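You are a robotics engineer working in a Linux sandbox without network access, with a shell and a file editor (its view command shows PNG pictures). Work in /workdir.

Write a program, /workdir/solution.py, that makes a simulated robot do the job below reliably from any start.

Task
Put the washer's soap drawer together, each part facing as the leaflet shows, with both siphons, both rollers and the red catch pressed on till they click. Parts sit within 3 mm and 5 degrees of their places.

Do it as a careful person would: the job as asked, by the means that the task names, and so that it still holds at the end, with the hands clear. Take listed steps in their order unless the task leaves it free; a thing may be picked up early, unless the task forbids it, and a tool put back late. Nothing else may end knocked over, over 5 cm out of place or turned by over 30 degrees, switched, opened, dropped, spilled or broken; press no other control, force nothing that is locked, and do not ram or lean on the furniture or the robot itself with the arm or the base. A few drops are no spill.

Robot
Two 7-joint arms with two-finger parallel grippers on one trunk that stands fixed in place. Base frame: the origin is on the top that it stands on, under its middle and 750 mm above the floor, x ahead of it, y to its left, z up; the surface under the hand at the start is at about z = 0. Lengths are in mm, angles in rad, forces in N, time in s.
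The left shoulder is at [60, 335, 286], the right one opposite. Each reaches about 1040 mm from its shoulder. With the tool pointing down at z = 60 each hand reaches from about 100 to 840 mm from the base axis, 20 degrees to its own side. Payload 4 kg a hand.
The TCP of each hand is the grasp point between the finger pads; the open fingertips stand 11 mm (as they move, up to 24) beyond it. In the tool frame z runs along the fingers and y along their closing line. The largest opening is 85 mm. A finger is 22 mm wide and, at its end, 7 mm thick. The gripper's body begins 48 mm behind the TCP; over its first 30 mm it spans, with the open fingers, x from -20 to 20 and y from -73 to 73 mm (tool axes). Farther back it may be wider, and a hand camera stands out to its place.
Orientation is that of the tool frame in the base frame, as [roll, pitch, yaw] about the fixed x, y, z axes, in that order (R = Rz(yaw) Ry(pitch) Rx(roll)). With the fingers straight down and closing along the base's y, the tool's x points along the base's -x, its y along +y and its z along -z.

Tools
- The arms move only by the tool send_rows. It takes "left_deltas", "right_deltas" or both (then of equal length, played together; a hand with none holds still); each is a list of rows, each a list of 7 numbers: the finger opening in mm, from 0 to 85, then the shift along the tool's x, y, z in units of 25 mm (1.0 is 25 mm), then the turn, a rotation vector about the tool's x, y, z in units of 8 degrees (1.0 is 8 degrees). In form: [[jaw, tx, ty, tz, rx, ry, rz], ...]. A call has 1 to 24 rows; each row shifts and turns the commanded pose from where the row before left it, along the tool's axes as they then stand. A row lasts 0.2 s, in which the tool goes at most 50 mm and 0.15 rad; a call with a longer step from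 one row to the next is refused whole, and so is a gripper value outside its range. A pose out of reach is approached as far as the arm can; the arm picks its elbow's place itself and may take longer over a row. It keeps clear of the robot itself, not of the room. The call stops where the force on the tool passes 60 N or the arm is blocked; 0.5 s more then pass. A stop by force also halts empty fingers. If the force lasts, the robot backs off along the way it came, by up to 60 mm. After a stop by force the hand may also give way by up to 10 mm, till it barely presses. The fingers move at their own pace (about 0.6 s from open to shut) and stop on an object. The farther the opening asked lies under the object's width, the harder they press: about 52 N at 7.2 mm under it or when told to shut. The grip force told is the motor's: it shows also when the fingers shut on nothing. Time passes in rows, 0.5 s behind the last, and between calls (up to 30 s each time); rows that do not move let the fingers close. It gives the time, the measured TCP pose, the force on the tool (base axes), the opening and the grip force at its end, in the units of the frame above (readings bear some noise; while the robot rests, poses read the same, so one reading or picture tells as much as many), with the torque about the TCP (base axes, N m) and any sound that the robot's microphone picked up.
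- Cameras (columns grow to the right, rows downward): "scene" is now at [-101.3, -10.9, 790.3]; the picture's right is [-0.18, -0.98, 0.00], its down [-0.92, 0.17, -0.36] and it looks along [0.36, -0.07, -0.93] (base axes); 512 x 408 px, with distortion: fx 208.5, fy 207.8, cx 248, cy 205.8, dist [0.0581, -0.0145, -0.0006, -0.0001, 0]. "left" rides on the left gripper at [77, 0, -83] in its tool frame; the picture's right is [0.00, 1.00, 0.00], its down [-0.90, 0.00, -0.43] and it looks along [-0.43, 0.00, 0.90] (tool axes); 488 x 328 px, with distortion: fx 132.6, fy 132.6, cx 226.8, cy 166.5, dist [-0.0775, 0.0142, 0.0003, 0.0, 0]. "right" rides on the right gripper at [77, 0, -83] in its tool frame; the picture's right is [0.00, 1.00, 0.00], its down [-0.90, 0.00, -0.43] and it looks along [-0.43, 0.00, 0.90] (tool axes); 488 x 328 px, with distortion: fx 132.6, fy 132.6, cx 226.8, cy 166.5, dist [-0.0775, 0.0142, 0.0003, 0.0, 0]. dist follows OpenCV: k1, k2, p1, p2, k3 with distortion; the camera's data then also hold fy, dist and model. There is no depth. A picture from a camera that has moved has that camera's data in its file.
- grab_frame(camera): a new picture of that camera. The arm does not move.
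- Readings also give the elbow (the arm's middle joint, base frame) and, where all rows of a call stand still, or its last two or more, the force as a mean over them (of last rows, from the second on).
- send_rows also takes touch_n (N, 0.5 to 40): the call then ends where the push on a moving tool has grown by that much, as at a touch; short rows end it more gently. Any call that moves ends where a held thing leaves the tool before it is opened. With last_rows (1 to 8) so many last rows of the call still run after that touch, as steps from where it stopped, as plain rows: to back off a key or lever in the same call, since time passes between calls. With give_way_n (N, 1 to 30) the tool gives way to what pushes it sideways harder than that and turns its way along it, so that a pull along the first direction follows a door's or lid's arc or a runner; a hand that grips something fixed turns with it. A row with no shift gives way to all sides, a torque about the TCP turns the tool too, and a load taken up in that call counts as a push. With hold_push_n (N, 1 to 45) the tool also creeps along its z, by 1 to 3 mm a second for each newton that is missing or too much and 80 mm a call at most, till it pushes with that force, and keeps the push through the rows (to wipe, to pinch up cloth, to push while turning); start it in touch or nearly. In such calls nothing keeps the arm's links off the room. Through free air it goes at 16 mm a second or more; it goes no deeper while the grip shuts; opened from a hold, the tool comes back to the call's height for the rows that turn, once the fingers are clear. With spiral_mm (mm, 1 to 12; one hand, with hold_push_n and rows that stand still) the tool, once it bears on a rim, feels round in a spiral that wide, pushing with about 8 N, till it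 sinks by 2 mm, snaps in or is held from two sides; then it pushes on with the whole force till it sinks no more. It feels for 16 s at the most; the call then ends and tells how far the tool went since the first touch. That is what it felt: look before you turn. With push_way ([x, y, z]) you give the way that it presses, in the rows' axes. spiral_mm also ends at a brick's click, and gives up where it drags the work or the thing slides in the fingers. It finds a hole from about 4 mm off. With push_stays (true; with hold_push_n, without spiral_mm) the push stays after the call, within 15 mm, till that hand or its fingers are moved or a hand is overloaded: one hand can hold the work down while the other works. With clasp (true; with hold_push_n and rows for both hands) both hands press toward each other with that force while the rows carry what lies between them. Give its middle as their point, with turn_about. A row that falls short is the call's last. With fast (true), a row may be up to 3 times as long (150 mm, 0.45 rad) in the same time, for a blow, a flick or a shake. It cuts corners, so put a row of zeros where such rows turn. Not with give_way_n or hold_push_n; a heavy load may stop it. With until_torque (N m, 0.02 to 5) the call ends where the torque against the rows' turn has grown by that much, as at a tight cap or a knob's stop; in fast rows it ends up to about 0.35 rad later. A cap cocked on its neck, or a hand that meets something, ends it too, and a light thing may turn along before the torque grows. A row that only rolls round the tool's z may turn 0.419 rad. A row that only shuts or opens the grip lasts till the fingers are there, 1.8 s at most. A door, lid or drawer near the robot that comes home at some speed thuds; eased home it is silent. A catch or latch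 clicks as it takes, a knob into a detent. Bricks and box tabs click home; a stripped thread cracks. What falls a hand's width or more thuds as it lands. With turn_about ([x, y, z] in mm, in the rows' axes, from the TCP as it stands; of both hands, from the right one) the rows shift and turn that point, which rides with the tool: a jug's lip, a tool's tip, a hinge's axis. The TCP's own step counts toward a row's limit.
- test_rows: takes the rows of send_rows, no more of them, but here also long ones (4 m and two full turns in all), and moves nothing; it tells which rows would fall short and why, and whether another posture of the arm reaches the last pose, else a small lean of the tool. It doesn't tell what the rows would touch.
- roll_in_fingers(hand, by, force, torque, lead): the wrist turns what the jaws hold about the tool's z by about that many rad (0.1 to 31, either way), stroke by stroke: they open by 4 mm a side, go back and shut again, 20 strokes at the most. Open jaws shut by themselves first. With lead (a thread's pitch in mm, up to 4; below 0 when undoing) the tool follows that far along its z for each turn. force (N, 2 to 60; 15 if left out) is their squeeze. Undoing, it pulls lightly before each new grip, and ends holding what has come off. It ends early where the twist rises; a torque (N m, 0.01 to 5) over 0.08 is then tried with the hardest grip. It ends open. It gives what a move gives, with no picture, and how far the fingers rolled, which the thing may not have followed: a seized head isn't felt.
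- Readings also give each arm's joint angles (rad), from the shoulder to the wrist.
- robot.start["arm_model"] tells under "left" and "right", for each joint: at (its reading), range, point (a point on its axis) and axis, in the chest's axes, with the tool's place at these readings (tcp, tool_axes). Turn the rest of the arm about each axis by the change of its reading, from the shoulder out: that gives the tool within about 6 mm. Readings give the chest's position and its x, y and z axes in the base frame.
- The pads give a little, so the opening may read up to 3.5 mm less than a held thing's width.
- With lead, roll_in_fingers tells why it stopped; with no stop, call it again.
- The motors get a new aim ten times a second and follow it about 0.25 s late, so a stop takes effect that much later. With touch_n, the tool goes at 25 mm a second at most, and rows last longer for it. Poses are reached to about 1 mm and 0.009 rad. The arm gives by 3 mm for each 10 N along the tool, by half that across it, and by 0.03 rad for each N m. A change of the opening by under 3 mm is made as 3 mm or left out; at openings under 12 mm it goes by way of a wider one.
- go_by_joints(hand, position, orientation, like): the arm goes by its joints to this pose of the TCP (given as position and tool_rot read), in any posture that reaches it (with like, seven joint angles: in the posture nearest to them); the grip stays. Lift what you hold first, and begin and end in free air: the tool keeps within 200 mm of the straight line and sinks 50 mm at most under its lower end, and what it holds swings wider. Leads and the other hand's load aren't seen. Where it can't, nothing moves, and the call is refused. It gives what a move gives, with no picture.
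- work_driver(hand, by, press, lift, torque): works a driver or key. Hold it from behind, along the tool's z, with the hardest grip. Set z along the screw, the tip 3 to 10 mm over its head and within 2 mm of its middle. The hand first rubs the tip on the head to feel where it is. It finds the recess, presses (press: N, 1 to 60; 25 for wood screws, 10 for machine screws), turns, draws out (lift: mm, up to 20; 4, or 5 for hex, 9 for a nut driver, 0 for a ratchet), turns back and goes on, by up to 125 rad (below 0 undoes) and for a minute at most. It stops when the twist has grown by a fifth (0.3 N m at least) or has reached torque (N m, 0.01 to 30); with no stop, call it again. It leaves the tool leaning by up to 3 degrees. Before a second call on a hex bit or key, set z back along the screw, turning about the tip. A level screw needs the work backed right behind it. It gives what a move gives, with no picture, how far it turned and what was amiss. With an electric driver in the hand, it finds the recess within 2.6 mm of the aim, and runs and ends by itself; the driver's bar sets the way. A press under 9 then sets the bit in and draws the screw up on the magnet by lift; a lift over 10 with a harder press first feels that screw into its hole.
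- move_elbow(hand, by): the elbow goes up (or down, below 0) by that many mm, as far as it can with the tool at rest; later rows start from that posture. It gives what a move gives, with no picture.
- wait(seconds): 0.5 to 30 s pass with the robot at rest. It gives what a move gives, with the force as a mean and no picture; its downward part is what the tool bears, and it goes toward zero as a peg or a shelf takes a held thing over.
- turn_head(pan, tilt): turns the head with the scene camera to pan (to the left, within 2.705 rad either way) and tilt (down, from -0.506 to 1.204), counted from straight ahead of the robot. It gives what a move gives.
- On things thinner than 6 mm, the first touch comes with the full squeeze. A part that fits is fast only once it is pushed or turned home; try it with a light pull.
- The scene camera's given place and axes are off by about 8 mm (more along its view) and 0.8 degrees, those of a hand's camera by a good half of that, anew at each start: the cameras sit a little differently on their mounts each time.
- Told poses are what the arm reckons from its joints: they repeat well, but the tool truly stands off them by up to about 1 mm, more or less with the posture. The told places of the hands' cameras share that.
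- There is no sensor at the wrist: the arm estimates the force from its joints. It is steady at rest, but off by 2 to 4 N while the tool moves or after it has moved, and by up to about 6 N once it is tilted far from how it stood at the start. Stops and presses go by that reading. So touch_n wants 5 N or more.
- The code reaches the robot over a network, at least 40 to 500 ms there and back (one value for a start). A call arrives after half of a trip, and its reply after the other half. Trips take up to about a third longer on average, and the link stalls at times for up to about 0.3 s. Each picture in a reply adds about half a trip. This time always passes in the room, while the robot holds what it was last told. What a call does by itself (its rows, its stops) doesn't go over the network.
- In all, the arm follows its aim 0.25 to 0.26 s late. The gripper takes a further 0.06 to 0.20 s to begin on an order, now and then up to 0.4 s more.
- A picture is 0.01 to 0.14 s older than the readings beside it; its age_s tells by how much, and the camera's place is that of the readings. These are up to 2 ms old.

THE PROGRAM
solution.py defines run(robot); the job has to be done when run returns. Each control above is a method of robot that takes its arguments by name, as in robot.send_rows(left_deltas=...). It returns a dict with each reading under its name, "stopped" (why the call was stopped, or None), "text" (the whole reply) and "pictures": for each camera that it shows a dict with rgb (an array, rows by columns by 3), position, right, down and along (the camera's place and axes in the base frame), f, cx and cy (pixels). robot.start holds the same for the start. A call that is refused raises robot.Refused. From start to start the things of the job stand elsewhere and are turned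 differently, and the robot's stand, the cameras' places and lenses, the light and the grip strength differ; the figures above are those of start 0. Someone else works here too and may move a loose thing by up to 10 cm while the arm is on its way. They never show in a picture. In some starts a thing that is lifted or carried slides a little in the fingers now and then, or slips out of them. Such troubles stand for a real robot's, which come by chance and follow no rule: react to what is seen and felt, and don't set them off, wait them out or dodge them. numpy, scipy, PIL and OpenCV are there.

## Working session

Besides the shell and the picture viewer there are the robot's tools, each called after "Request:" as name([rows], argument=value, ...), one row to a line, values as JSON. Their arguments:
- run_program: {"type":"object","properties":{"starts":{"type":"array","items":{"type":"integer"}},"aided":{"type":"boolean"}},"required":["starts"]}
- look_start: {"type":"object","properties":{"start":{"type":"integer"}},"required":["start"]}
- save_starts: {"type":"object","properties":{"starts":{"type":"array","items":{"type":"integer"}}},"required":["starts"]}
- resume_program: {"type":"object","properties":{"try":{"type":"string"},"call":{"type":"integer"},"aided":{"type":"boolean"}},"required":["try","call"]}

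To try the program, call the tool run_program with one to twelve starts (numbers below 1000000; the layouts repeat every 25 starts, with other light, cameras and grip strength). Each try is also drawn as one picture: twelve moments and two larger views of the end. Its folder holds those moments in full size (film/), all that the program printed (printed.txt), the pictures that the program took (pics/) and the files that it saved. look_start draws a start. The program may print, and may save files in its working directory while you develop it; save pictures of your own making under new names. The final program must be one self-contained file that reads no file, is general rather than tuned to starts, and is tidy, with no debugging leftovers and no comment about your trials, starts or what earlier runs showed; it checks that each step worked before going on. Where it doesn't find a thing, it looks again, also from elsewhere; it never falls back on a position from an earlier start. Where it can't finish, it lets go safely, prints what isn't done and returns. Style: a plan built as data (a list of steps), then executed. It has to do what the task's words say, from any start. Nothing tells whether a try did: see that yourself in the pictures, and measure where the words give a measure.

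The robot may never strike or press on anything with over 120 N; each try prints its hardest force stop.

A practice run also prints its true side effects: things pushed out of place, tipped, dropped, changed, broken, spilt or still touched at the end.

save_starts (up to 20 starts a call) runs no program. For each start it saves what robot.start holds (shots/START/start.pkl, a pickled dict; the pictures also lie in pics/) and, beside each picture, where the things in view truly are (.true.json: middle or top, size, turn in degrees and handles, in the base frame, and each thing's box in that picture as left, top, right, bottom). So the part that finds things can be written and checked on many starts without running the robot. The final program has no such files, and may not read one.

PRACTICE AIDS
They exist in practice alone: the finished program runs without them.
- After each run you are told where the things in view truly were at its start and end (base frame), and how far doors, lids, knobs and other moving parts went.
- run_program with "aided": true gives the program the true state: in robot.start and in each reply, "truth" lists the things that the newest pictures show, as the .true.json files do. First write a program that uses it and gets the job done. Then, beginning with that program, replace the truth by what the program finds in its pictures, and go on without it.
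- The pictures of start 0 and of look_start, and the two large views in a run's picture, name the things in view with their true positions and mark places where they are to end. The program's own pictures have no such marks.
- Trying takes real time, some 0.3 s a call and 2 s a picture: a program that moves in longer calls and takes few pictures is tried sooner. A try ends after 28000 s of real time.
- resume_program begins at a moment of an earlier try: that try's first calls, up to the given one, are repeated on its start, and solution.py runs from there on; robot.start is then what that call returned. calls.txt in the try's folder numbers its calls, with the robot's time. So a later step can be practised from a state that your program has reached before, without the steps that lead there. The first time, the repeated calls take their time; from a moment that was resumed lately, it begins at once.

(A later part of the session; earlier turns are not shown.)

Request:
run_program(starts=[315,228,227,503,258,220,238,290,236,221,210,251], aided=true)

```text
start 315: the program ran to its end; ended at 844 s after 351 calls; force stops 0; side effects: none; picture: runs/036_start315/film.png
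truly, at the start (base frame, mm): soap drawer body middle [272.0, -102.0, 30.0], turned -88.0 degrees; softener cover middle [242.0, 261.0, 21.0], turned -14.0 degrees; bleach cover middle [263.0, 98.0, 22.0], turned 169.0 degrees; wide gate middle [373.0, 154.0, 42.0], turned -78.0 degrees; narrow gate middle [354.0, 244.0, 42.0], turned -78.0 degrees; drawer front panel middle [263.0, -561.0, 41.0], turned -16.0 degrees; softener siphon middle [188.0, 118.0, 24.0], turned -78.0 degrees; bleach siphon middle [170.0, 206.0, 24.0], turned -78.0 degrees; glide roller middle [193.0, -427.0, 11.0], turned 117.0 degrees; glide roller middle [283.0, -473.0, 11.0], turned -106.0 degrees; release catch middle [357.0, -494.0, 19.0], turned -106.0 degrees; soap drawer leaflet middle [528.0, -147.0, 133.0], turned -91.0 degrees; soap drawer insert tray middle [267.0, 180.0, 10.0], turned -78.0 degrees; soap drawer trim tray middle [273.0, -527.0, 6.0], turned -106.0 degrees; spray bottle trigger middle [400.0, -798.0, 97.0], turned to -0.0 degrees (shut 0.0, open 20.0)
truly, at the end (base frame, mm): soap drawer body middle [275.0, -113.0, 30.0], turned -88.0 degrees; softener cover middle [325.0, -119.0, 62.0], turned -88.0 degrees; bleach cover middle [217.0, -122.0, 62.0], turned -89.0 degrees; wide gate middle [299.0, -58.0, 42.0], turned -88.0 degrees; narrow gate middle [252.0, -176.0, 42.0], turned -88.0 degrees; drawer front panel middle [138.0, -117.0, 38.0], turned -88.0 degrees; glide roller middle [400.0, -178.0, 53.0], turned 78.0 degrees; glide roller middle [396.0, -42.0, 53.0], turned 112.0 degrees; release catch middle [385.0, -110.0, 61.0], turned -88.0 degrees; soap drawer insert tray middle [267.0, 182.0, 10.0], turned -80.0 degrees; soap drawer leaflet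 middle [528.0, -147.0, 133.0], turned -91.0 degrees
truly, parts that move: spray bottle trigger turns from 0 (shut) to 20 (open) degrees: -0 at the start, -0 to -0 on the way, -0 at the end
done
TRUTH OK []
sim 842s real 1137s

start 228: the program ran to its end; ended at 710 s after 325 calls; force stops 0; side effects: none; picture: runs/036_start228/film.png
truly, at the start (base frame, mm): soap drawer body middle [306.0, -102.0, 30.0], turned 90.0 degrees; softener cover middle [325.0, 305.0, 22.0], turned 72.0 degrees; bleach cover middle [312.0, 173.0, 22.0], turned -139.0 degrees; wide gate middle [425.0, 188.0, 42.0], turned -88.0 degrees; narrow gate middle [422.0, 280.0, 42.0], turned -88.0 degrees; drawer front panel middle [322.0, -439.0, 41.0], turned 5.0 degrees; softener siphon middle [237.0, 184.0, 24.0], turned -88.0 degrees; bleach siphon middle [234.0, 274.0, 24.0], turned -88.0 degrees; glide roller middle [286.0, -558.0, 7.0], turned -26.0 degrees; glide roller middle [310.0, -350.0, 11.0], turned -85.0 degrees; release catch middle [386.0, -343.0, 19.0], turned -85.0 degrees; soap drawer leaflet middle [580.0, -60.0, 133.0], turned -90.0 degrees; soap drawer insert tray middle [326.0, 232.0, 10.0], turned -88.0 degrees; soap drawer trim tray middle [319.0, -404.0, 6.0], turned -85.0 degrees
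truly, at the end (base frame, mm): soap drawer body middle [312.0, -96.0, 30.0], turned 90.0 degrees; softener cover middle [262.0, -89.0, 62.0], turned 90.0 degrees; bleach cover middle [370.0, -89.0, 62.0], turned 90.0 degrees; wide gate middle [286.0, -150.0, 42.0], turned 90.0 degrees; narrow gate middle [336.0, -34.0, 42.0], turned -90.0 degrees; drawer front panel middle [449.0, -96.0, 38.0], turned 90.0 degrees; glide roller middle [189.0, -28.0, 53.0], turned -42.0 degrees; glide roller middle [189.0, -164.0, 53.0], turned 163.0 degrees; release catch middle [201.0, -96.0, 61.0], turned 91.0 degrees; soap drawer leaflet middle [580.0, -60.0, 133.0], turned -90.0 degrees; soap drawer insert tray middle [326.0, 232.0, 10.0], turned -88.0 degrees; soap drawer trim tray middle [319.0, -403.0, 6.0], turned -85.0 degrees
truly, parts that move: spray bottle trigger turns from 0 (shut) to 20 (open) degrees: -0 at the start, -0 to -0 on the way, -0 at the end
done
TRUTH OK []
sim 708s real 1024s

start 227: the program ran to its end; ended at 680 s after 321 calls; force stops 0; side effects: none; picture: runs/036_start227/film.png
truly, at the start (base frame, mm): soap drawer body middle [294.0, -194.0, 30.0], turned -169.0 degrees; softener cover middle [306.0, 140.0, 22.0], turned 89.0 degrees; bleach cover middle [431.0, 165.0, 18.0], turned -171.0 degrees; wide gate middle [403.0, 57.0, 42.0], turned -82.0 degrees; narrow gate middle [390.0, 148.0, 42.0], turned -82.0 degrees; drawer front panel middle [328.0, -555.0, 41.0], turned -5.0 degrees; softener siphon middle [217.0, 32.0, 24.0], turned -82.0 degrees; bleach siphon middle [204.0, 121.0, 24.0], turned -82.0 degrees; glide roller middle [256.0, -458.0, 11.0], turned -95.0 degrees; glide roller middle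 [331.0, -464.0, 11.0], turned -95.0 degrees; release catch middle [407.0, -470.0, 19.0], turned -95.0 degrees; soap drawer leaflet middle [585.0, -200.0, 133.0], turned -90.0 degrees; soap drawer trim tray middle [331.0, -519.0, 6.0], turned -95.0 degrees; soap drawer insert tray middle [300.0, 90.0, 10.0], turned -82.0 degrees
truly, at the end (base frame, mm): soap drawer body middle [302.0, -198.0, 30.0], turned -170.0 degrees; softener cover middle [303.0, -248.0, 62.0], turned -170.0 degrees; bleach cover middle [285.0, -141.0, 62.0], turned -170.0 degrees; wide gate middle [360.0, -215.0, 42.0], turned 10.0 degrees; narrow gate middle [238.0, -185.0, 42.0], turned -170.0 degrees; drawer front panel middle [279.0, -63.0, 38.0], turned -170.0 degrees; glide roller middle [390.0, -307.0, 53.0], turned -156.0 degrees; glide roller middle [256.0, -330.0, 53.0], turned -76.0 degrees; release catch middle [321.0, -307.0, 61.0], turned -170.0 degrees; soap drawer leaflet middle [585.0, -200.0, 133.0], turned -90.0 degrees; soap drawer insert tray middle [299.0, 90.0, 10.0], turned -82.0 degrees; soap drawer trim tray middle [331.0, -519.0, 6.0], turned -95.0 degrees
truly, parts that move: spray bottle trigger turns from 0 (shut) to 20 (open) degrees: -0 at the start, -0 to -0 on the way, -0 at the end
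done
TRUTH OK []
sim 678s real 1042s

start 503: the program ran to its end; ended at 1897 s after 503 calls; force stops 0; side effects: none; picture: runs/036_start503/film.png
truly, at the start (base frame, mm): soap drawer body middle [306.0, -102.0, 30.0], turned 90.0 degrees; softener cover middle [325.0, 305.0, 22.0], turned 72.0 degrees; bleach cover middle [312.0, 173.0, 22.0], turned -139.0 degrees; wide gate middle [425.0, 188.0, 42.0], turned -88.0 degrees; narrow gate middle [422.0, 280.0, 42.0], turned -88.0 degrees; drawer front panel middle [322.0, -439.0, 41.0], turned 5.0 degrees; softener siphon middle [237.0, 184.0, 24.0], turned -88.0 degrees; bleach siphon middle [234.0, 274.0, 24.0], turned -88.0 degrees; glide roller middle [286.0, -558.0, 7.0], turned -26.0 degrees; glide roller middle [310.0, -350.0, 11.0], turned -85.0 degrees; release catch middle [386.0, -343.0, 19.0], turned -85.0 degrees; soap drawer leaflet middle [580.0, -60.0, 133.0], turned -90.0 degrees; soap drawer trim tray middle [319.0, -404.0, 6.0], turned -85.0 degrees; soap drawer insert tray middle [326.0, 232.0, 10.0], turned -88.0 degrees
truly, at the end (base frame, mm): soap drawer body middle [307.0, -101.0, 30.0], turned 91.0 degrees; softener cover middle [257.0, -94.0, 62.0], turned 91.0 degrees; bleach cover middle [365.0, -94.0, 62.0], turned 91.0 degrees; wide gate middle [281.0, -155.0, 42.0], turned 90.0 degrees; narrow gate middle [330.0, -40.0, 42.0], turned 91.0 degrees; drawer front panel middle [485.0, -113.0, 41.0], turned 90.0 degrees; glide roller middle [183.0, -34.0, 53.0], turned 15.0 degrees; glide roller middle [185.0, -170.0, 53.0], turned 171.0 degrees; release catch middle [196.0, -102.0, 61.0], turned 91.0 degrees; soap drawer leaflet middle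 [582.0, -59.0, 133.0], turned -90.0 degrees; soap drawer insert tray middle [325.0, 232.0, 10.0], turned -88.0 degrees; soap drawer trim tray middle [319.0, -404.0, 6.0], turned -85.0 degrees
truly, parts that move: spray bottle trigger turns from 0 (shut) to 20 (open) degrees: -0 at the start, -0 to -0 on the way, -0 at the end
front panel: it has slipped out of the fingers
front panel: the front panel is nowhere to be seen
front panel: the front panel can't be made out
not done: front panel
TRUTH BAD ['front panel']
sim 1894s real 2161s

start 258: the program ran to its end; ended at 795 s after 339 calls; force stops 0; side effects: none; picture: runs/036_start258/film.png
truly, at the start (base frame, mm): soap drawer body middle [261.0, -88.0, 30.0], turned -93.0 degrees; softener cover middle [279.0, 370.0, 21.0], turned -136.0 degrees; bleach cover middle [278.0, 155.0, 19.0], turned -12.0 degrees; wide gate middle [375.0, 231.0, 42.0], turned -85.0 degrees; narrow gate middle [367.0, 322.0, 42.0], turned -85.0 degrees; drawer front panel middle [271.0, -371.0, 41.0], turned -9.0 degrees; softener siphon middle [188.0, 217.0, 24.0], turned -85.0 degrees; bleach siphon middle [180.0, 307.0, 24.0], turned -85.0 degrees; glide roller middle [200.0, -307.0, 11.0], turned 9.0 degrees; glide roller middle [280.0, -280.0, 11.0], turned -99.0 degrees; release catch middle [356.0, -292.0, 19.0], turned -99.0 degrees; soap drawer leaflet middle [538.0, -19.0, 133.0], turned -89.0 degrees; soap drawer insert tray middle [274.0, 269.0, 10.0], turned -85.0 degrees; soap drawer trim tray middle [277.0, -335.0, 6.0], turned -99.0 degrees
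truly, at the end (base frame, mm): soap drawer body middle [263.0, -88.0, 30.0], turned -94.0 degrees; softener cover middle [313.0, -98.0, 62.0], turned -94.0 degrees; bleach cover middle [204.0, -92.0, 62.0], turned -94.0 degrees; wide gate middle [293.0, -35.0, 42.0], turned -94.0 degrees; narrow gate middle [236.0, -147.0, 42.0], turned 86.0 degrees; drawer front panel middle [126.0, -79.0, 38.0], turned -94.0 degrees; glide roller middle [390.0, -28.0, 53.0], turned -106.0 degrees; release catch middle [373.0, -95.0, 61.0], turned -93.0 degrees; soap drawer leaflet middle [538.0, -19.0, 133.0], turned -89.0 degrees; soap drawer trim tray middle [277.0, -335.0, 6.0], turned -99.0 degrees; soap drawer insert tray middle [274.0, 269.0, 10.0], turned -85.0 degrees
truly, parts that move: spray bottle trigger turns from 0 (shut) to 20 (open) degrees: -0 at the start, -0 to -0 on the way, -0 at the end
done
TRUTH OK []
sim 792s real 1060s

start 220: the program ran to its end; ended at 703 s after 320 calls; force stops 0; side effects: none; picture: runs/036_start220/film.png
truly, at the start (base frame, mm): soap drawer body middle [353.0, -35.0, 30.0], turned 174.0 degrees; softener cover middle [367.0, 354.0, 22.0], turned -94.0 degrees; bleach cover middle [353.0, 244.0, 22.0], turned 37.0 degrees; wide gate middle [458.0, 255.0, 42.0], turned -94.0 degrees; narrow gate middle [465.0, 347.0, 42.0], turned -94.0 degrees; drawer front panel middle [381.0, -438.0, 41.0], turned 1.0 degrees; softener siphon middle [271.0, 270.0, 24.0], turned -94.0 degrees; bleach siphon middle [277.0, 360.0, 24.0], turned -94.0 degrees; glide roller middle [282.0, -386.0, 11.0], turned -60.0 degrees; glide roller middle [375.0, -347.0, 11.0], turned -89.0 degrees; release catch middle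 [452.0, -346.0, 19.0], turned -89.0 degrees; soap drawer leaflet middle [629.0, -88.0, 133.0], turned -90.0 degrees; soap drawer insert tray middle [364.0, 309.0, 10.0], turned -94.0 degrees; soap drawer trim tray middle [380.0, -402.0, 6.0], turned -89.0 degrees
truly, at the end (base frame, mm): soap drawer body middle [359.0, -33.0, 30.0], turned 174.0 degrees; softener cover middle [347.0, -81.0, 62.0], turned 174.0 degrees; bleach cover middle [359.0, 26.0, 62.0], turned 174.0 degrees; wide gate middle [410.0, -65.0, 42.0], turned -6.0 degrees; narrow gate middle [301.0, -3.0, 42.0], turned -6.0 degrees; drawer front panel middle [374.0, 103.0, 38.0], turned 174.0 degrees; softener siphon middle [347.0, -82.0, 28.0], turned -104.0 degrees; bleach siphon middle [358.0, 26.0, 28.0], turned -20.0 degrees; glide roller middle [278.0, -148.0, 53.0], turned 72.0 degrees; glide roller middle [413.0, -162.0, 53.0], turned 109.0 degrees; release catch middle [347.0, -143.0, 61.0], turned 173.0 degrees; soap drawer leaflet middle [629.0, -88.0, 133.0], turned -90.0 degrees; soap drawer insert tray middle [364.0, 309.0, 10.0], turned -94.0 degrees; soap drawer trim tray middle [380.0, -402.0, 6.0], turned -89.0 degrees
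truly, parts that move: spray bottle trigger turns from 0 (shut) to 20 (open) degrees: -0 at the start, -0 to -0 on the way, -0 at the end
done
TRUTH OK []
sim 702s real 1073s

start 238: the program ran to its end; ended at 673 s after 334 calls; force stops 0; side effects: none; picture: runs/036_start238/film.png
truly, at the start (base frame, mm): soap drawer body middle [326.0, -138.0, 30.0], turned -11.0 degrees; bleach cover middle [207.0, 62.0, 22.0], turned -44.0 degrees; wide gate middle [277.0, 130.0, 42.0], turned -44.0 degrees; drawer front panel middle [662.0, -386.0, 41.0], turned 48.0 degrees; glide roller middle [554.0, -421.0, 11.0], turned -86.0 degrees; glide roller middle [591.0, -329.0, 11.0], turned -42.0 degrees; release catch middle [643.0, -272.0, 19.0], turned -42.0 degrees; soap drawer leaflet middle [555.0, 60.0, 133.0], turned -45.0 degrees; soap drawer trim tray middle [635.0, -362.0, 6.0], turned -42.0 degrees
truly, at the end (base frame, mm): soap drawer body middle [330.0, -145.0, 30.0], turned -12.0 degrees; softener cover middle [347.0, -98.0, 62.0], turned -12.0 degrees; bleach cover middle [325.0, -203.0, 62.0], turned -12.0 degrees; wide gate middle [283.0, -108.0, 42.0], turned 168.0 degrees; narrow gate middle [385.0, -182.0, 42.0], turned 168.0 degrees; drawer front panel middle [302.0, -279.0, 38.0], turned -12.0 degrees; glide roller middle [422.0, -39.0, 53.0], turned 33.0 degrees; glide roller middle [289.0, -11.0, 53.0], turned 175.0 degrees; release catch middle [353.0, -37.0, 61.0], turned -11.0 degrees; soap drawer leaflet middle [555.0, 60.0, 133.0], turned -45.0 degrees; blind slat middle [-50.0, 869.0, 335.0], turned to -5.0 degrees (shut -5.0, open 75.0); blind slat middle [-50.0, 869.0, 356.0], turned to -5.0 degrees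 (shut -5.0, open 75.0); blind slat middle [-50.0, 869.0, 315.0], turned to -5.0 degrees (shut -5.0, open 75.0); blind slat middle [-50.0, 869.0, 294.0], turned to -5.0 degrees (shut -5.0, open 75.0); blind slat middle [-50.0, 869.0, 273.0], turned to -5.0 degrees (shut -5.0, open 75.0); soap drawer insert tray middle [175.0, 93.0, 10.0], turned -44.0 degrees
truly, parts that move: spray bottle trigger turns from 0 (shut) to 20 (open) degrees: -0 at the start, -0 to -0 on the way, -0 at the end; blind slat turns from -5 (shut) to 75 (open) degrees: -5 at the start, -5 to -5 on the way, -5 at the end; blind slat turns from -5 (shut) to 75 (open) degrees: -5 at the start, -5 to -5 on the way, -5 at the end; blind slat turns from -5 (shut) to 75 (open) degrees: -5 at the start, -5 to -5 on the way, -5 at the end; blind slat turns from -5 (shut) to 75 (open) degrees: -5 at the start, -5 to -5 on the way, -5 at the end; blind slat turns from -5 (shut) to 75 (open) degrees: -5 at the start, -5 to -5 on the way, -5 at the end
softener cover: the right arm is blocked: the other one can't make way
wide gate: the right arm is blocked: the other one can't make way
done
TRUTH OK []
sim 672s real 1085s

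start 290: the program ran to its end; ended at 1362 s after 475 calls; force stops 0; side effects: none; picture: runs/036_start290/film.png
truly, at the start (base frame, mm): soap drawer body middle [272.0, -102.0, 30.0], turned -89.0 degrees; softener cover middle [242.0, 261.0, 21.0], turned -14.0 degrees; bleach cover middle [263.0, 98.0, 22.0], turned 169.0 degrees; wide gate middle [373.0, 154.0, 42.0], turned -78.0 degrees; narrow gate middle [354.0, 244.0, 42.0], turned -78.0 degrees; drawer front panel middle [263.0, -562.0, 41.0], turned -16.0 degrees; softener siphon middle [188.0, 118.0, 24.0], turned -78.0 degrees; bleach siphon middle [170.0, 206.0, 24.0], turned -78.0 degrees; glide roller middle [192.0, -427.0, 11.0], turned 117.0 degrees; glide roller middle [282.0, -473.0, 11.0], turned -106.0 degrees; release catch middle [357.0, -494.0, 19.0], turned -106.0 degrees; soap drawer leaflet middle [528.0, -147.0, 133.0], turned -91.0 degrees; soap drawer insert tray middle [267.0, 180.0, 10.0], turned -78.0 degrees; soap drawer trim tray middle [272.0, -527.0, 6.0], turned -106.0 degrees
truly, at the end (base frame, mm): soap drawer body middle [274.0, -115.0, 30.0], turned -88.0 degrees; softener cover middle [323.0, -120.0, 62.0], turned -88.0 degrees; bleach cover middle [215.0, -124.0, 62.0], turned -88.0 degrees; wide gate middle [298.0, -60.0, 42.0], turned -88.0 degrees; narrow gate middle [252.0, -178.0, 42.0], turned 92.0 degrees; drawer front panel middle [137.0, -120.0, 38.0], turned -88.0 degrees; glide roller middle [399.0, -179.0, 53.0], turned 165.0 degrees; glide roller middle [394.0, -43.0, 53.0], turned 105.0 degrees; release catch middle [384.0, -111.0, 61.0], turned -88.0 degrees; soap drawer leaflet middle [528.0, -147.0, 133.0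], turned -91.0 degrees; soap drawer insert tray middle [267.0, 180.0, 10.0], turned -78.0 degrees
truly, parts that move: spray bottle trigger turns from 0 (shut) to 20 (open) degrees: -0 at the start, -0 to -0 on the way, -0 at the end
softener siphon: it has slipped out of the fingers
softener siphon: the fingers don't get round it
softener siphon: the fingers don't get round it
softener siphon: the fingers don't get round it
done
TRUTH OK []
sim 1359s real 1712s

start 236: the program ran to its end; ended at 672 s after 316 calls; force stops 0; side effects: none; picture: runs/036_start236/film.png
truly, at the start (base frame, mm): soap drawer body middle [321.0, -112.0, 30.0], turned -86.0 degrees; softener cover middle [409.0, 287.0, 22.0], turned -59.0 degrees; bleach cover middle [393.0, 164.0, 22.0], turned 124.0 degrees; wide gate middle [485.0, 184.0, 42.0], turned -89.0 degrees; narrow gate middle [484.0, 276.0, 42.0], turned -89.0 degrees; drawer front panel middle [359.0, -421.0, 41.0], turned -10.0 degrees; softener siphon middle [297.0, 182.0, 24.0], turned -89.0 degrees; bleach siphon middle [296.0, 272.0, 24.0], turned -89.0 degrees; glide roller middle [327.0, -368.0, 11.0], turned -103.0 degrees; glide roller middle [370.0, -331.0, 11.0], turned -100.0 degrees; release catch middle [445.0, -344.0, 19.0], turned -100.0 degrees; soap drawer insert tray middle [387.0, 229.0, 10.0], turned -89.0 degrees; soap drawer leaflet middle [633.0, -89.0, 133.0], turned -91.0 degrees; soap drawer trim tray middle [365.0, -386.0, 6.0], turned -100.0 degrees
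truly, at the end (base frame, mm): soap drawer body middle [322.0, -121.0, 30.0], turned -86.0 degrees; softener cover middle [373.0, -123.0, 62.0], turned -86.0 degrees; bleach cover middle [264.0, -132.0, 62.0], turned -86.0 degrees; wide gate middle [344.0, -65.0, 42.0], turned 94.0 degrees; narrow gate middle [303.0, -184.0, 42.0], turned -86.0 degrees; drawer front panel middle [186.0, -131.0, 38.0], turned -86.0 degrees; glide roller middle [450.0, -179.0, 53.0], turned -144.0 degrees; glide roller middle [439.0, -43.0, 53.0], turned -101.0 degrees; release catch middle [432.0, -112.0, 61.0], turned -85.0 degrees; soap drawer leaflet middle [633.0, -89.0, 133.0], turned -91.0 degrees; soap drawer trim tray middle [365.0, -386.0, 6.0], turned -100.0 degrees; soap drawer insert tray middle [386.0, 229.0, 10.0], turned -89.0 degrees
truly, parts that move: spray bottle trigger turns from 0 (shut) to 20 (open) degrees: -0 at the start, -0 to -0 on the way, -0 at the end
done
TRUTH OK []
sim 670s real 977s

start 221: the program ran to its end; ended at 768 s after 345 calls; force stops 0; side effects: none; picture: runs/036_start221/film.png
truly, at the start (base frame, mm): soap drawer body middle [362.0, 218.0, 30.0], turned 78.0 degrees; softener cover middle [338.0, 560.0, 19.0], turned -100.0 degrees; bleach cover middle [382.0, 423.0, 22.0], turned 26.0 degrees; wide gate middle [460.0, 403.0, 42.0], turned -90.0 degrees; narrow gate middle [460.0, 495.0, 42.0], turned -90.0 degrees; drawer front panel middle [368.0, -196.0, 41.0], turned -12.0 degrees; softener siphon middle [272.0, 405.0, 24.0], turned -90.0 degrees; bleach siphon middle [272.0, 495.0, 24.0], turned -90.0 degrees; glide roller middle [287.0, -113.0, 11.0], turned 65.0 degrees; glide roller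 middle [382.0, -107.0, 11.0], turned -102.0 degrees; release catch middle [457.0, -123.0, 19.0], turned -102.0 degrees; soap drawer insert tray middle [362.0, 450.0, 10.0], turned -90.0 degrees; soap drawer leaflet middle [635.0, 150.0, 133.0], turned -90.0 degrees; soap drawer trim tray middle [375.0, -162.0, 6.0], turned -102.0 degrees
truly, at the end (base frame, mm): soap drawer body middle [362.0, 229.0, 30.0], turned 78.0 degrees; softener cover middle [314.0, 246.0, 62.0], turned 78.0 degrees; bleach cover middle [420.0, 223.0, 62.0], turned 78.0 degrees; wide gate middle [324.0, 182.0, 42.0], turned -102.0 degrees; narrow gate middle [398.0, 284.0, 42.0], turned -102.0 degrees; drawer front panel middle [495.0, 200.0, 38.0], turned 78.0 degrees; glide roller middle [256.0, 322.0, 53.0], turned -28.0 degrees; glide roller middle [227.0, 189.0, 53.0], turned 155.0 degrees; release catch middle [254.0, 252.0, 61.0], turned 77.0 degrees; soap drawer leaflet middle [635.0, 150.0, 133.0], turned -90.0 degrees; soap drawer insert tray middle [361.0, 450.0, 10.0], turned -90.0 degrees; spray bottle trigger middle [500.0, -499.0, 97.0], turned to -0.0 degrees (shut 0.0, open 20.0); soap drawer trim tray middle [375.0, -161.0, 6.0], turned -102.0 degrees
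truly, parts that move: spray bottle trigger turns from 0 (shut) to 20 (open) degrees: -0 at the start, -0 to -0 on the way, -0 at the end
softener cover: it isn't in the fingers
done
TRUTH OK []
sim 767s real 1090s

start 210: the program ran to its end; ended at 729 s after 363 calls; force stops 0; side effects: none; picture: runs/036_start210/film.png
truly, at the start (base frame, mm): soap drawer body middle [317.0, -140.0, 30.0], turned 78.0 degrees; softener cover middle [332.0, 305.0, 22.0], turned 132.0 degrees; bleach cover middle [295.0, 193.0, 22.0], turned -108.0 degrees; wide gate middle [387.0, 160.0, 42.0], turned -108.0 degrees; narrow gate middle [416.0, 247.0, 42.0], turned -108.0 degrees; drawer front panel middle [313.0, -504.0, 41.0], turned -13.0 degrees; softener siphon middle [209.0, 221.0, 24.0], turned -108.0 degrees; bleach siphon middle [238.0, 307.0, 24.0], turned -108.0 degrees; glide roller middle [329.0, -415.0, 11.0], turned -103.0 degrees; release catch middle [404.0, -433.0, 19.0], turned -103.0 degrees; soap drawer leaflet middle [585.0, -100.0, 133.0], turned -90.0 degrees; soap drawer insert tray middle [309.0, 236.0, 10.0], turned -108.0 degrees; soap drawer trim tray middle [321.0, -470.0, 6.0], turned -103.0 degrees
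truly, at the end (base frame, mm): soap drawer body middle [322.0, -134.0, 30.0], turned 79.0 degrees; softener cover middle [275.0, -117.0, 62.0], turned 79.0 degrees; bleach cover middle [380.0, -138.0, 62.0], turned 79.0 degrees; wide gate middle [285.0, -183.0, 42.0], turned -101.0 degrees; narrow gate middle [358.0, -79.0, 42.0], turned 79.0 degrees; drawer front panel middle [456.0, -161.0, 38.0], turned 79.0 degrees; glide roller middle [215.0, -43.0, 53.0], turned -176.0 degrees; glide roller middle [188.0, -176.0, 53.0], turned 137.0 degrees; release catch middle [214.0, -112.0, 61.0], turned 79.0 degrees; soap drawer leaflet middle [591.0, -101.0, 133.0], turned -91.0 degrees; soap drawer insert tray middle [309.0, 236.0, 10.0], turned -109.0 degrees; soap drawer trim tray middle [321.0, -469.0, 6.0], turned -103.0 degrees
truly, parts that move: spray bottle trigger turns from 0 (shut) to 20 (open) degrees: -0 at the start, -0 to -0 on the way, -0 at the end
narrow gate: it doesn't go in
narrow gate: it doesn't go in
done
TRUTH OK []
sim 728s real 1088s

start 251: the program ran to its end; ended at 707 s after 317 calls; force stops 0; side effects: none; picture: runs/036_start251/film.png
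truly, at the start (base frame, mm): soap drawer body middle [308.0, -125.0, 30.0], turned 164.0 degrees; softener cover middle [307.0, 274.0, 22.0], turned 171.0 degrees; bleach cover middle [234.0, 170.0, 21.0], turned 80.0 degrees; wide gate middle [417.0, 190.0, 42.0], turned -100.0 degrees; narrow gate middle [433.0, 280.0, 42.0], turned -100.0 degrees; drawer front panel middle [334.0, -446.0, 41.0], turned 5.0 degrees; softener siphon middle [232.0, 225.0, 24.0], turned -100.0 degrees; bleach siphon middle [248.0, 313.0, 24.0], turned -100.0 degrees; glide roller middle [265.0, -403.0, 11.0], turned 27.0 degrees; glide roller middle [322.0, -356.0, 11.0], turned -85.0 degrees; release catch middle [399.0, -350.0, 19.0], turned -85.0 degrees; soap drawer insert tray middle [328.0, 253.0, 10.0], turned -100.0 degrees; soap drawer leaflet middle [589.0, -59.0, 133.0], turned -90.0 degrees; soap drawer trim tray middle [331.0, -410.0, 6.0], turned -85.0 degrees
truly, at the end (base frame, mm): soap drawer body middle [303.0, -123.0, 30.0], turned 166.0 degrees; softener cover middle [284.0, -170.0, 62.0], turned 166.0 degrees; bleach cover middle [310.0, -64.0, 62.0], turned 166.0 degrees; wide gate middle [350.0, -161.0, 42.0], turned -14.0 degrees; narrow gate middle [249.0, -85.0, 42.0], turned -14.0 degrees; drawer front panel middle [335.0, 10.0, 38.0], turned 166.0 degrees; glide roller middle [208.0, -226.0, 53.0], turned 26.0 degrees; glide roller middle [340.0, -258.0, 53.0], turned -5.0 degrees; release catch middle [277.0, -230.0, 61.0], turned 166.0 degrees; soap drawer leaflet middle [589.0, -59.0, 133.0], turned -90.0 degrees; soap drawer insert tray middle [328.0, 253.0, 10.0], turned -100.0 degrees; soap drawer trim tray middle [331.0, -410.0, 6.0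], turned -85.0 degrees
truly, parts that move: spray bottle trigger turns from 0 (shut) to 20 (open) degrees: -0 at the start, -0 to -0 on the way, -0 at the end
done
TRUTH OK []
sim 704s real 1031s
```

```bash
cd /workdir && ls && wc -l s_*.py && cat mk.sh mkf.sh && mkdir -p bak9 && cp s_*.py bak9/ && ls runs | tail -20
```

```text
a.txt
all.py
b.txt
bak3
bak4
bak5
bak6
bak7
bak8
body0.pkl
body1.pkl
c1.py
c2.py
c3.py
c4.py
c5.py
c6.py
cb.py
d1.py
d2.py
d3.py
d4.py
data.py
dbg.py
dev.py
e1.py
e2.py
ed.py
f1.py
f1_far.pkl
f1_near.pkl
f1a.txt
f1b.txt
f2.py
f3.py
f4.py
f5.py
f6.py
f7.pkl
f7.py
f8.py
fell.py
final_v1.py
fk.py
fl.py
g1.py
g2.py
g3.py
h1.py
h10.py
h2.py
h3.py
h4.py
h5.pkl
h5.py
h6.py
h7.py
h8.py
h9.py
he24.pkl
hook_common.py
hook_data.py
hook_survey.py
hook_toss.py
k1.py
k2.py
k3.py
l1.pkl
l1.py
lib0.py
log.txt
m_body.py
m_body2.py
m_body3.py
m_parts.py
m_trim.py
m_trim2.py
main.py
meas.py
mk.sh
mkf.sh
mkt.sh
o.png
o_grey.png
o_slate.png
ov.py
pics
runs
s_arm.py
s_bench.py
s_find.py
s_job.py
s_kin.py
s_parts.py
s_see.py
s_shape.py
shots
sm.py
solution.py
st.py
st2.py
start0
sv.py
sv_v1h.pkl
t1.py
t2.py
t3.py
t4.py
t5.py
tab.py
tools.py
v
v1.py
v2.py
  170 s_arm.py
  289 s_bench.py
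  320 s_find.py
  301 s_job.py
  142 s_kin.py
  127 s_parts.py
  309 s_see.py
  193 s_shape.py
 1851 total
cat s_kin.py s_shape.py s_see.py s_parts.py s_arm.py s_bench.py s_find.py s_job.py dbg.py > solution.py
cat s_kin.py s_shape.py s_see.py s_parts.py s_arm.py s_bench.py s_find.py s_job.py > solution.py
035_start227
035_start228
035_start237
035_start288
035_start292
035_start315
035_start503
035_start514
036_start210
036_start220
036_start221
036_start227
036_start228
036_start236
036_start238
036_start251
036_start258
036_start290
036_start315
036_start503
```

```bash
cd /workdir && cat s_job.py
```

```text
# ---------------------------------------------------------------- handling the parts

LOOK_HEIGHT = 135
SLIDE = 9.5             # how far a part may have slid down between the pads
SEATED = np.array([0.7, 0.7, 0.7, 0.5, 0.5, 0.5])
ATTEMPTS = 8


def backed(tool, distance):
    """The tool's pose drawn upward, square to its closing line."""
    return frame(distance * unit(UP - tool[2, 1] * tool[:3, 1])) @ tool


def rise(arm):
    """Draws the hand out of whatever it is in, and up to the carrying height."""
    if arm.tool[2, 3] < CARRY_HEIGHT - 10:
        arm.glide(backed(arm.tool, 20), 8)
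        arm.glide(overhead(arm.tool))


def check_load(bench, arm):
    """Makes sure that the part is still between the fingers."""
    if not -2.6 < arm.opening - arm.width < 1.3:
        part = arm.load
        let_go(arm, arm.tool @ inv(arm.grasp))
        bench.lose(part, upset=True)
        raise Trouble("it isn't in the fingers")


def let_go(arm, pose):
    """Opens the fingers round a part that is now at the pose."""
    arm.grip(min(85, arm.width + 9))
    arm.load.pose, arm.load = pose, None


def overlap(part, grasp):
    """How far the fingertips go down past the part's top."""
    return carry(part.pose, part.shape.points)[:, 2].max() - foot_of(hand_shape(round(grasp.width)), grasp.tool)


def hover(bench, part, grasp, tool):
    """Brings the opened fingers down to just above the part."""
    if grasp.arm.glide(backed(tool, overlap(part, grasp) + 6), touch_n=10):
        bench.lose(part, upset=True)
        raise Trouble("something is in the way above it")


def sight(bench, part, grasp):
    """Comes down on a standing part by way of views from both sides and from close by; gives the tool's pose on it."""
    arm, tool, planned = grasp.arm, grasp.tool, part.pose
    above = raised(tool, max(LOOK_HEIGHT - tool[2, 3], overlap(part, grasp) + 25))
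    asides = []
    for side in (1, -1):
        options = np.array([frame(side * shift * unit(tool[:3, 1] * (1, 1, 0))) @ above for shift in (75, 40, 15)])
        asides.append(options[(bench.strain(arm, options)[1] + (0, 4, 12)).argmin()])

    def aim(views):
        if not confirm(bench, part, views):
            raise Trouble("it isn't where it was seen")
        if (np.abs(apart(planned, part.pose)) > (9, 9, 9, 9, 9, 30)).any():
            raise Trouble("it lies otherwise than it seemed")
        return part.pose @ inv(planned) @ tool

    bench.travel(arm, asides[0], [asides[1], tool])
    views = [look(bench, arm)]
    arm.jaw = grasp.opening + 5
    arm.glide(asides[1], 40)
    views.append(look(bench, arm))
    aimed = aim(views)
    arm.jaw = grasp.opening
    arm.glide(above, 40)
    hover(bench, part, grasp, aimed)
    return aim([*views, look(bench, arm)])


def take(bench, part, grasp):
    """Picks a part up."""
    arm, tool, inner = grasp.arm, grasp.tool, inv(part.pose) @ grasp.tool
    if part.upset:
        bench.travel(arm, overhead(tool), [tool])
        arm.grip(grasp.opening)
        hover(bench, part, grasp, tool)
    else:
        tool = sight(bench, part, grasp)
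    if arm.glide(tool, 10, touch_n=8) and np.linalg.norm(apart(arm.tool, tool)[:3]) > 2.5:
        bench.lose(part, upset=True)
        raise Trouble("the fingers don't get round it")
    arm.settle(tool, 0.7)
    arm.grip(0)
    arm.load, arm.width, arm.grasp = part, grasp.width, inner @ nudge(apart(tool, arm.tool) * (1, 0, 1, 0, 1, 0))
    check_load(bench, arm)
    rise(arm)
    check_load(bench, arm)


def set_down(bench, arm, tool):
    """Lowers the held part onto the table, with the tool at that pose, and lets go."""
    bench.travel(arm, overhead(tool), [tool])
    check_load(bench, arm)
    arm.glide(raised(tool, SLIDE + 6), touch_n=10)
    arm.glide(raised(tool, -4), 5, touch_n=6)
    let_go(arm, tool @ inv(arm.grasp))
    rise(arm)


def put_aside(bench, arm):
    """Sets the held part down on whichever free spot is easiest."""
    part, grasp = arm.load, Grasp(0, arm, arm.width, arm.width + 9, None, arm.grasp)
    rest = levelled(bench, part, arm.tool @ inv(arm.grasp)) if part.upset else frame()
    for _, _, tool in bench.change_over(part, rest, [grasp], [grasp]):
        set_down(bench, arm, tool)


def fetch(bench, step):
    """Gets a part into a hand that can bring it to its seat, by way of the table if need be; gives that arm."""
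    part = bench.parts[step]
    for _ in range(5):
        seek(bench, part)
        if part.upset:
            size_up(bench, part)
        if part.pose is None:
            continue
        way = None if part.upset else bench.best_carry(step)
        if way is None:
            part.upset = True
            way = bench.best_turn(step)
        if way is None:
            raise Trouble("no hand can take it as it lies")
        _, grasp, stopover = way
        take(bench, part, grasp)
        if stopover is None:
            return grasp.arm
        set_down(bench, grasp.arm, stopover)
    raise Trouble("no grasp suits its seat")


def approach(step, height):
    """A shift in the drawer's frame to that height above the seat; a plate comes down partly over a wall."""
    return frame((5 * np.sign(step.corner[0]) if step.corner else 0, 0, height))


def cornered(step, outward, height, lean):
    """A shift in the drawer's frame that dips a plate's leading corner and moves it toward its two walls."""
    sx, sy, _ = np.sign(step.corner)
    corner = np.add(step.seat, step.corner)
    dipped = nudge(lean * np.array([0, 0, 0, -4 * sy, 7 * sx, 0]))
    return frame(corner + (sx * outward, sy * outward, height)) @ dipped @ frame(-corner)


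def wedge_in(arm, step, seated):
    """Feels how high a plate is in the fingers, dips its leading corner between the walls and lays it down.

    `seated` gives the tool's pose for a shift of the part from its seat, in the drawer's frame.
    """
    entry = step.kind.entry
    arm.glide(seated(approach(step, entry - 5)), 5, touch_n=10)
    arm.grasp = raised(arm.grasp, np.clip(arm.tool[2, 3] - seated()[2, 3] - entry, -2, SLIDE))
    arm.glide(seated(approach(step, entry + 4)))
    arm.settle(seated(cornered(step, -2.5, entry + 3, 1)))
    for stage in ((-2.5, 4.5, 1), (2.5, 4.5, 1), (2, 2, 0.4), (1.5, -3, 0)):
        if arm.glide(seated(cornered(step, *stage)), 5, touch_n=7):
            break


def lower_in(arm, step, seated):
    """Lowers a part straight into its seat, and feels round for the way in if it lands on a rim."""
    arm.settle(seated(approach(step, step.kind.entry + SLIDE)))
    arm.glide(seated(approach(step, -3)), 5, touch_n=7)
    if arm.tool[2, 3] - seated()[2, 3] > SLIDE:
        arm.bear_down(10, spiral_mm=2.5)


def insert(bench, step, arm):
    """Brings the held part down into its seat, and lets go only once it is there."""
    kind = step.kind
    _, tool = bench.best_stance(arm, kind, bench.seat(step), arm.grasp, arm.width, bench.standing())
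    if tool is None:
        raise Blocked(arm, "it can't reach the seat with this grasp")
    home = inv(bench.body.pose) @ tool @ inv(arm.grasp)

    def seated(shift=frame()):
        return bench.body.pose @ shift @ home @ arm.grasp

    bench.travel(arm, overhead(tool), [tool])
    for above in (kind.entry + SLIDE + 7, kind.entry + SLIDE):
        check_load(bench, arm)
        if not confirm(bench, bench.body, [look(bench, arm)]):
            raise Trouble("the drawer body isn't where it was seen")
        if arm.glide(seated(approach(step, above)), touch_n=10):
            raise Trouble("something is in the way of its seat")
    arm.clicked = False
    (wedge_in if step.corner else lower_in)(arm, step, seated)
    check_load(bench, arm)
    if arm.tool[2, 3] - seated()[2, 3] > (2.8 if step.corner else SLIDE) and not arm.clicked:
        raise Trouble("it doesn't go in")
    if kind.clicks:
        arm.bear_down(min(40, 0.8 * arm.read("grip_force")))
    let_go(arm, bench.seat(step))
    bench.seated.append(step)
    arm.glide(raised(arm.tool, 30), 10)


def press(bench, step, arm):
    """Presses a part with the shut fingertips till it clicks."""
    top = carry(bench.seat(step), step.shape.points[:, 2].max() * UP)
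    edge = np.array([11 * np.clip(-arm.tool[2, 0] / 0.08, -1, 1), 0, tip_reach(0)])
    tool = frame(top - arm.tool[:3, :3] @ edge, arm.tool[:3, :3])
    arm.grip(0)
    arm.glide(raised(tool, 8))
    arm.glide(raised(tool, -3), 5, touch_n=7)
    arm.bear_down(55)
    arm.glide(raised(tool, 30), 10)


def looks_seated(bench, step, views):
    """Whether the views show the part in its seat and facing the right way, as far as they show the seat."""
    part, seat = bench.parts[step], bench.seat(step)
    others = in_front(bench, part)
    shown, whole = (sum(len(view.trace(step.shape, seat, hiding)[0]) for view in views) for hiding in (others, ()))
    right, wrong = (fit(step.shape, pose, views, SEATED, (1.5, 1.5), others)[1]
                    for pose in (seat, reversed_pose(part, seat)))
    return shown <= 0.25 * whole or right > max(0.5, wrong - 0.06)


def check_seats(bench, steps, views=()):
    """Looks whether parts are in their seats, from other sides if in doubt; those that aren't are lost."""
    for _ in range(2):
        seek(bench, bench.body)
        views = views or look_round(bench, bench.body.pose[:3, 3])
        if views and confirm(bench, bench.body, views):
            steps = [step for step in steps if not looks_seated(bench, step, views)]
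            if not steps:
                return
        views = ()
    for step in steps if bench.body.pose is not None else ():
        bench.seated.remove(step)
        bench.lose(bench.parts[step], upset=True)


def fit_part(bench, step):
    """One go at a step, from wherever things stand."""
    seek(bench, bench.body)
    arm = next((arm for arm in bench.arms if arm.load), None) or fetch(bench, step)
    insert(bench, step, arm)
    for _ in range(2):
        if step.kind.clicks and not arm.clicked:
            press(bench, step, arm)
    views = [look(bench, arm)]
    if step.kind.clicks and not arm.clicked:
        bench.unclicked.append(step)
    rise(arm)
    check_seats(bench, [step], [*views, look(bench, arm)])
    if step not in bench.seated:
        raise Trouble("it isn't seen in its seat")


def back_off(bench, empty_hands):
    """Lifts the hands clear, and sets down what they still hold if asked to, or if it isn't held for its seat."""
    for arm in bench.arms:
        with contextlib.suppress(Trouble):
            if arm.load:
                check_load(bench, arm)
        with contextlib.suppress(Trouble):
            rise(arm)
            if arm.load and (empty_hands or arm.load.upset):
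                put_aside(bench, arm)


def carry_out(bench, step):
    """Tries a step till it is done, with a fresh grasp after every second failure."""
    for attempt in range(ATTEMPTS):
        if step in bench.seated or step.over not in (None, *(done.name for done in bench.seated)):
            return
        try:
            fit_part(bench, step)
        except Trouble as trouble:
            print(f"{step.name}: {trouble}")
            if isinstance(trouble, Blocked):
                bench.setbacks[trouble.arm, bench.parts[step]] += 1
            back_off(bench, empty_hands=attempt % 2 or isinstance(trouble, (Missing, Blocked)))
            if isinstance(trouble, Missing):
                return


def run(robot):
    bench = Bench(robot)
    try:
        survey(bench, robot.start)
        for _ in range(2):
            for step in PLAN:
                carry_out(bench, step)
            check_seats(bench, list(bench.seated))
            if len(bench.seated) == len(PLAN):
                break
    except Trouble as trouble:
        print(trouble)
    back_off(bench, empty_hands=True)
    undone = [step.name for step in PLAN if step not in bench.seated or step in bench.unclicked]
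    print("not done: " + ", ".join(undone) if undone else "done")
```

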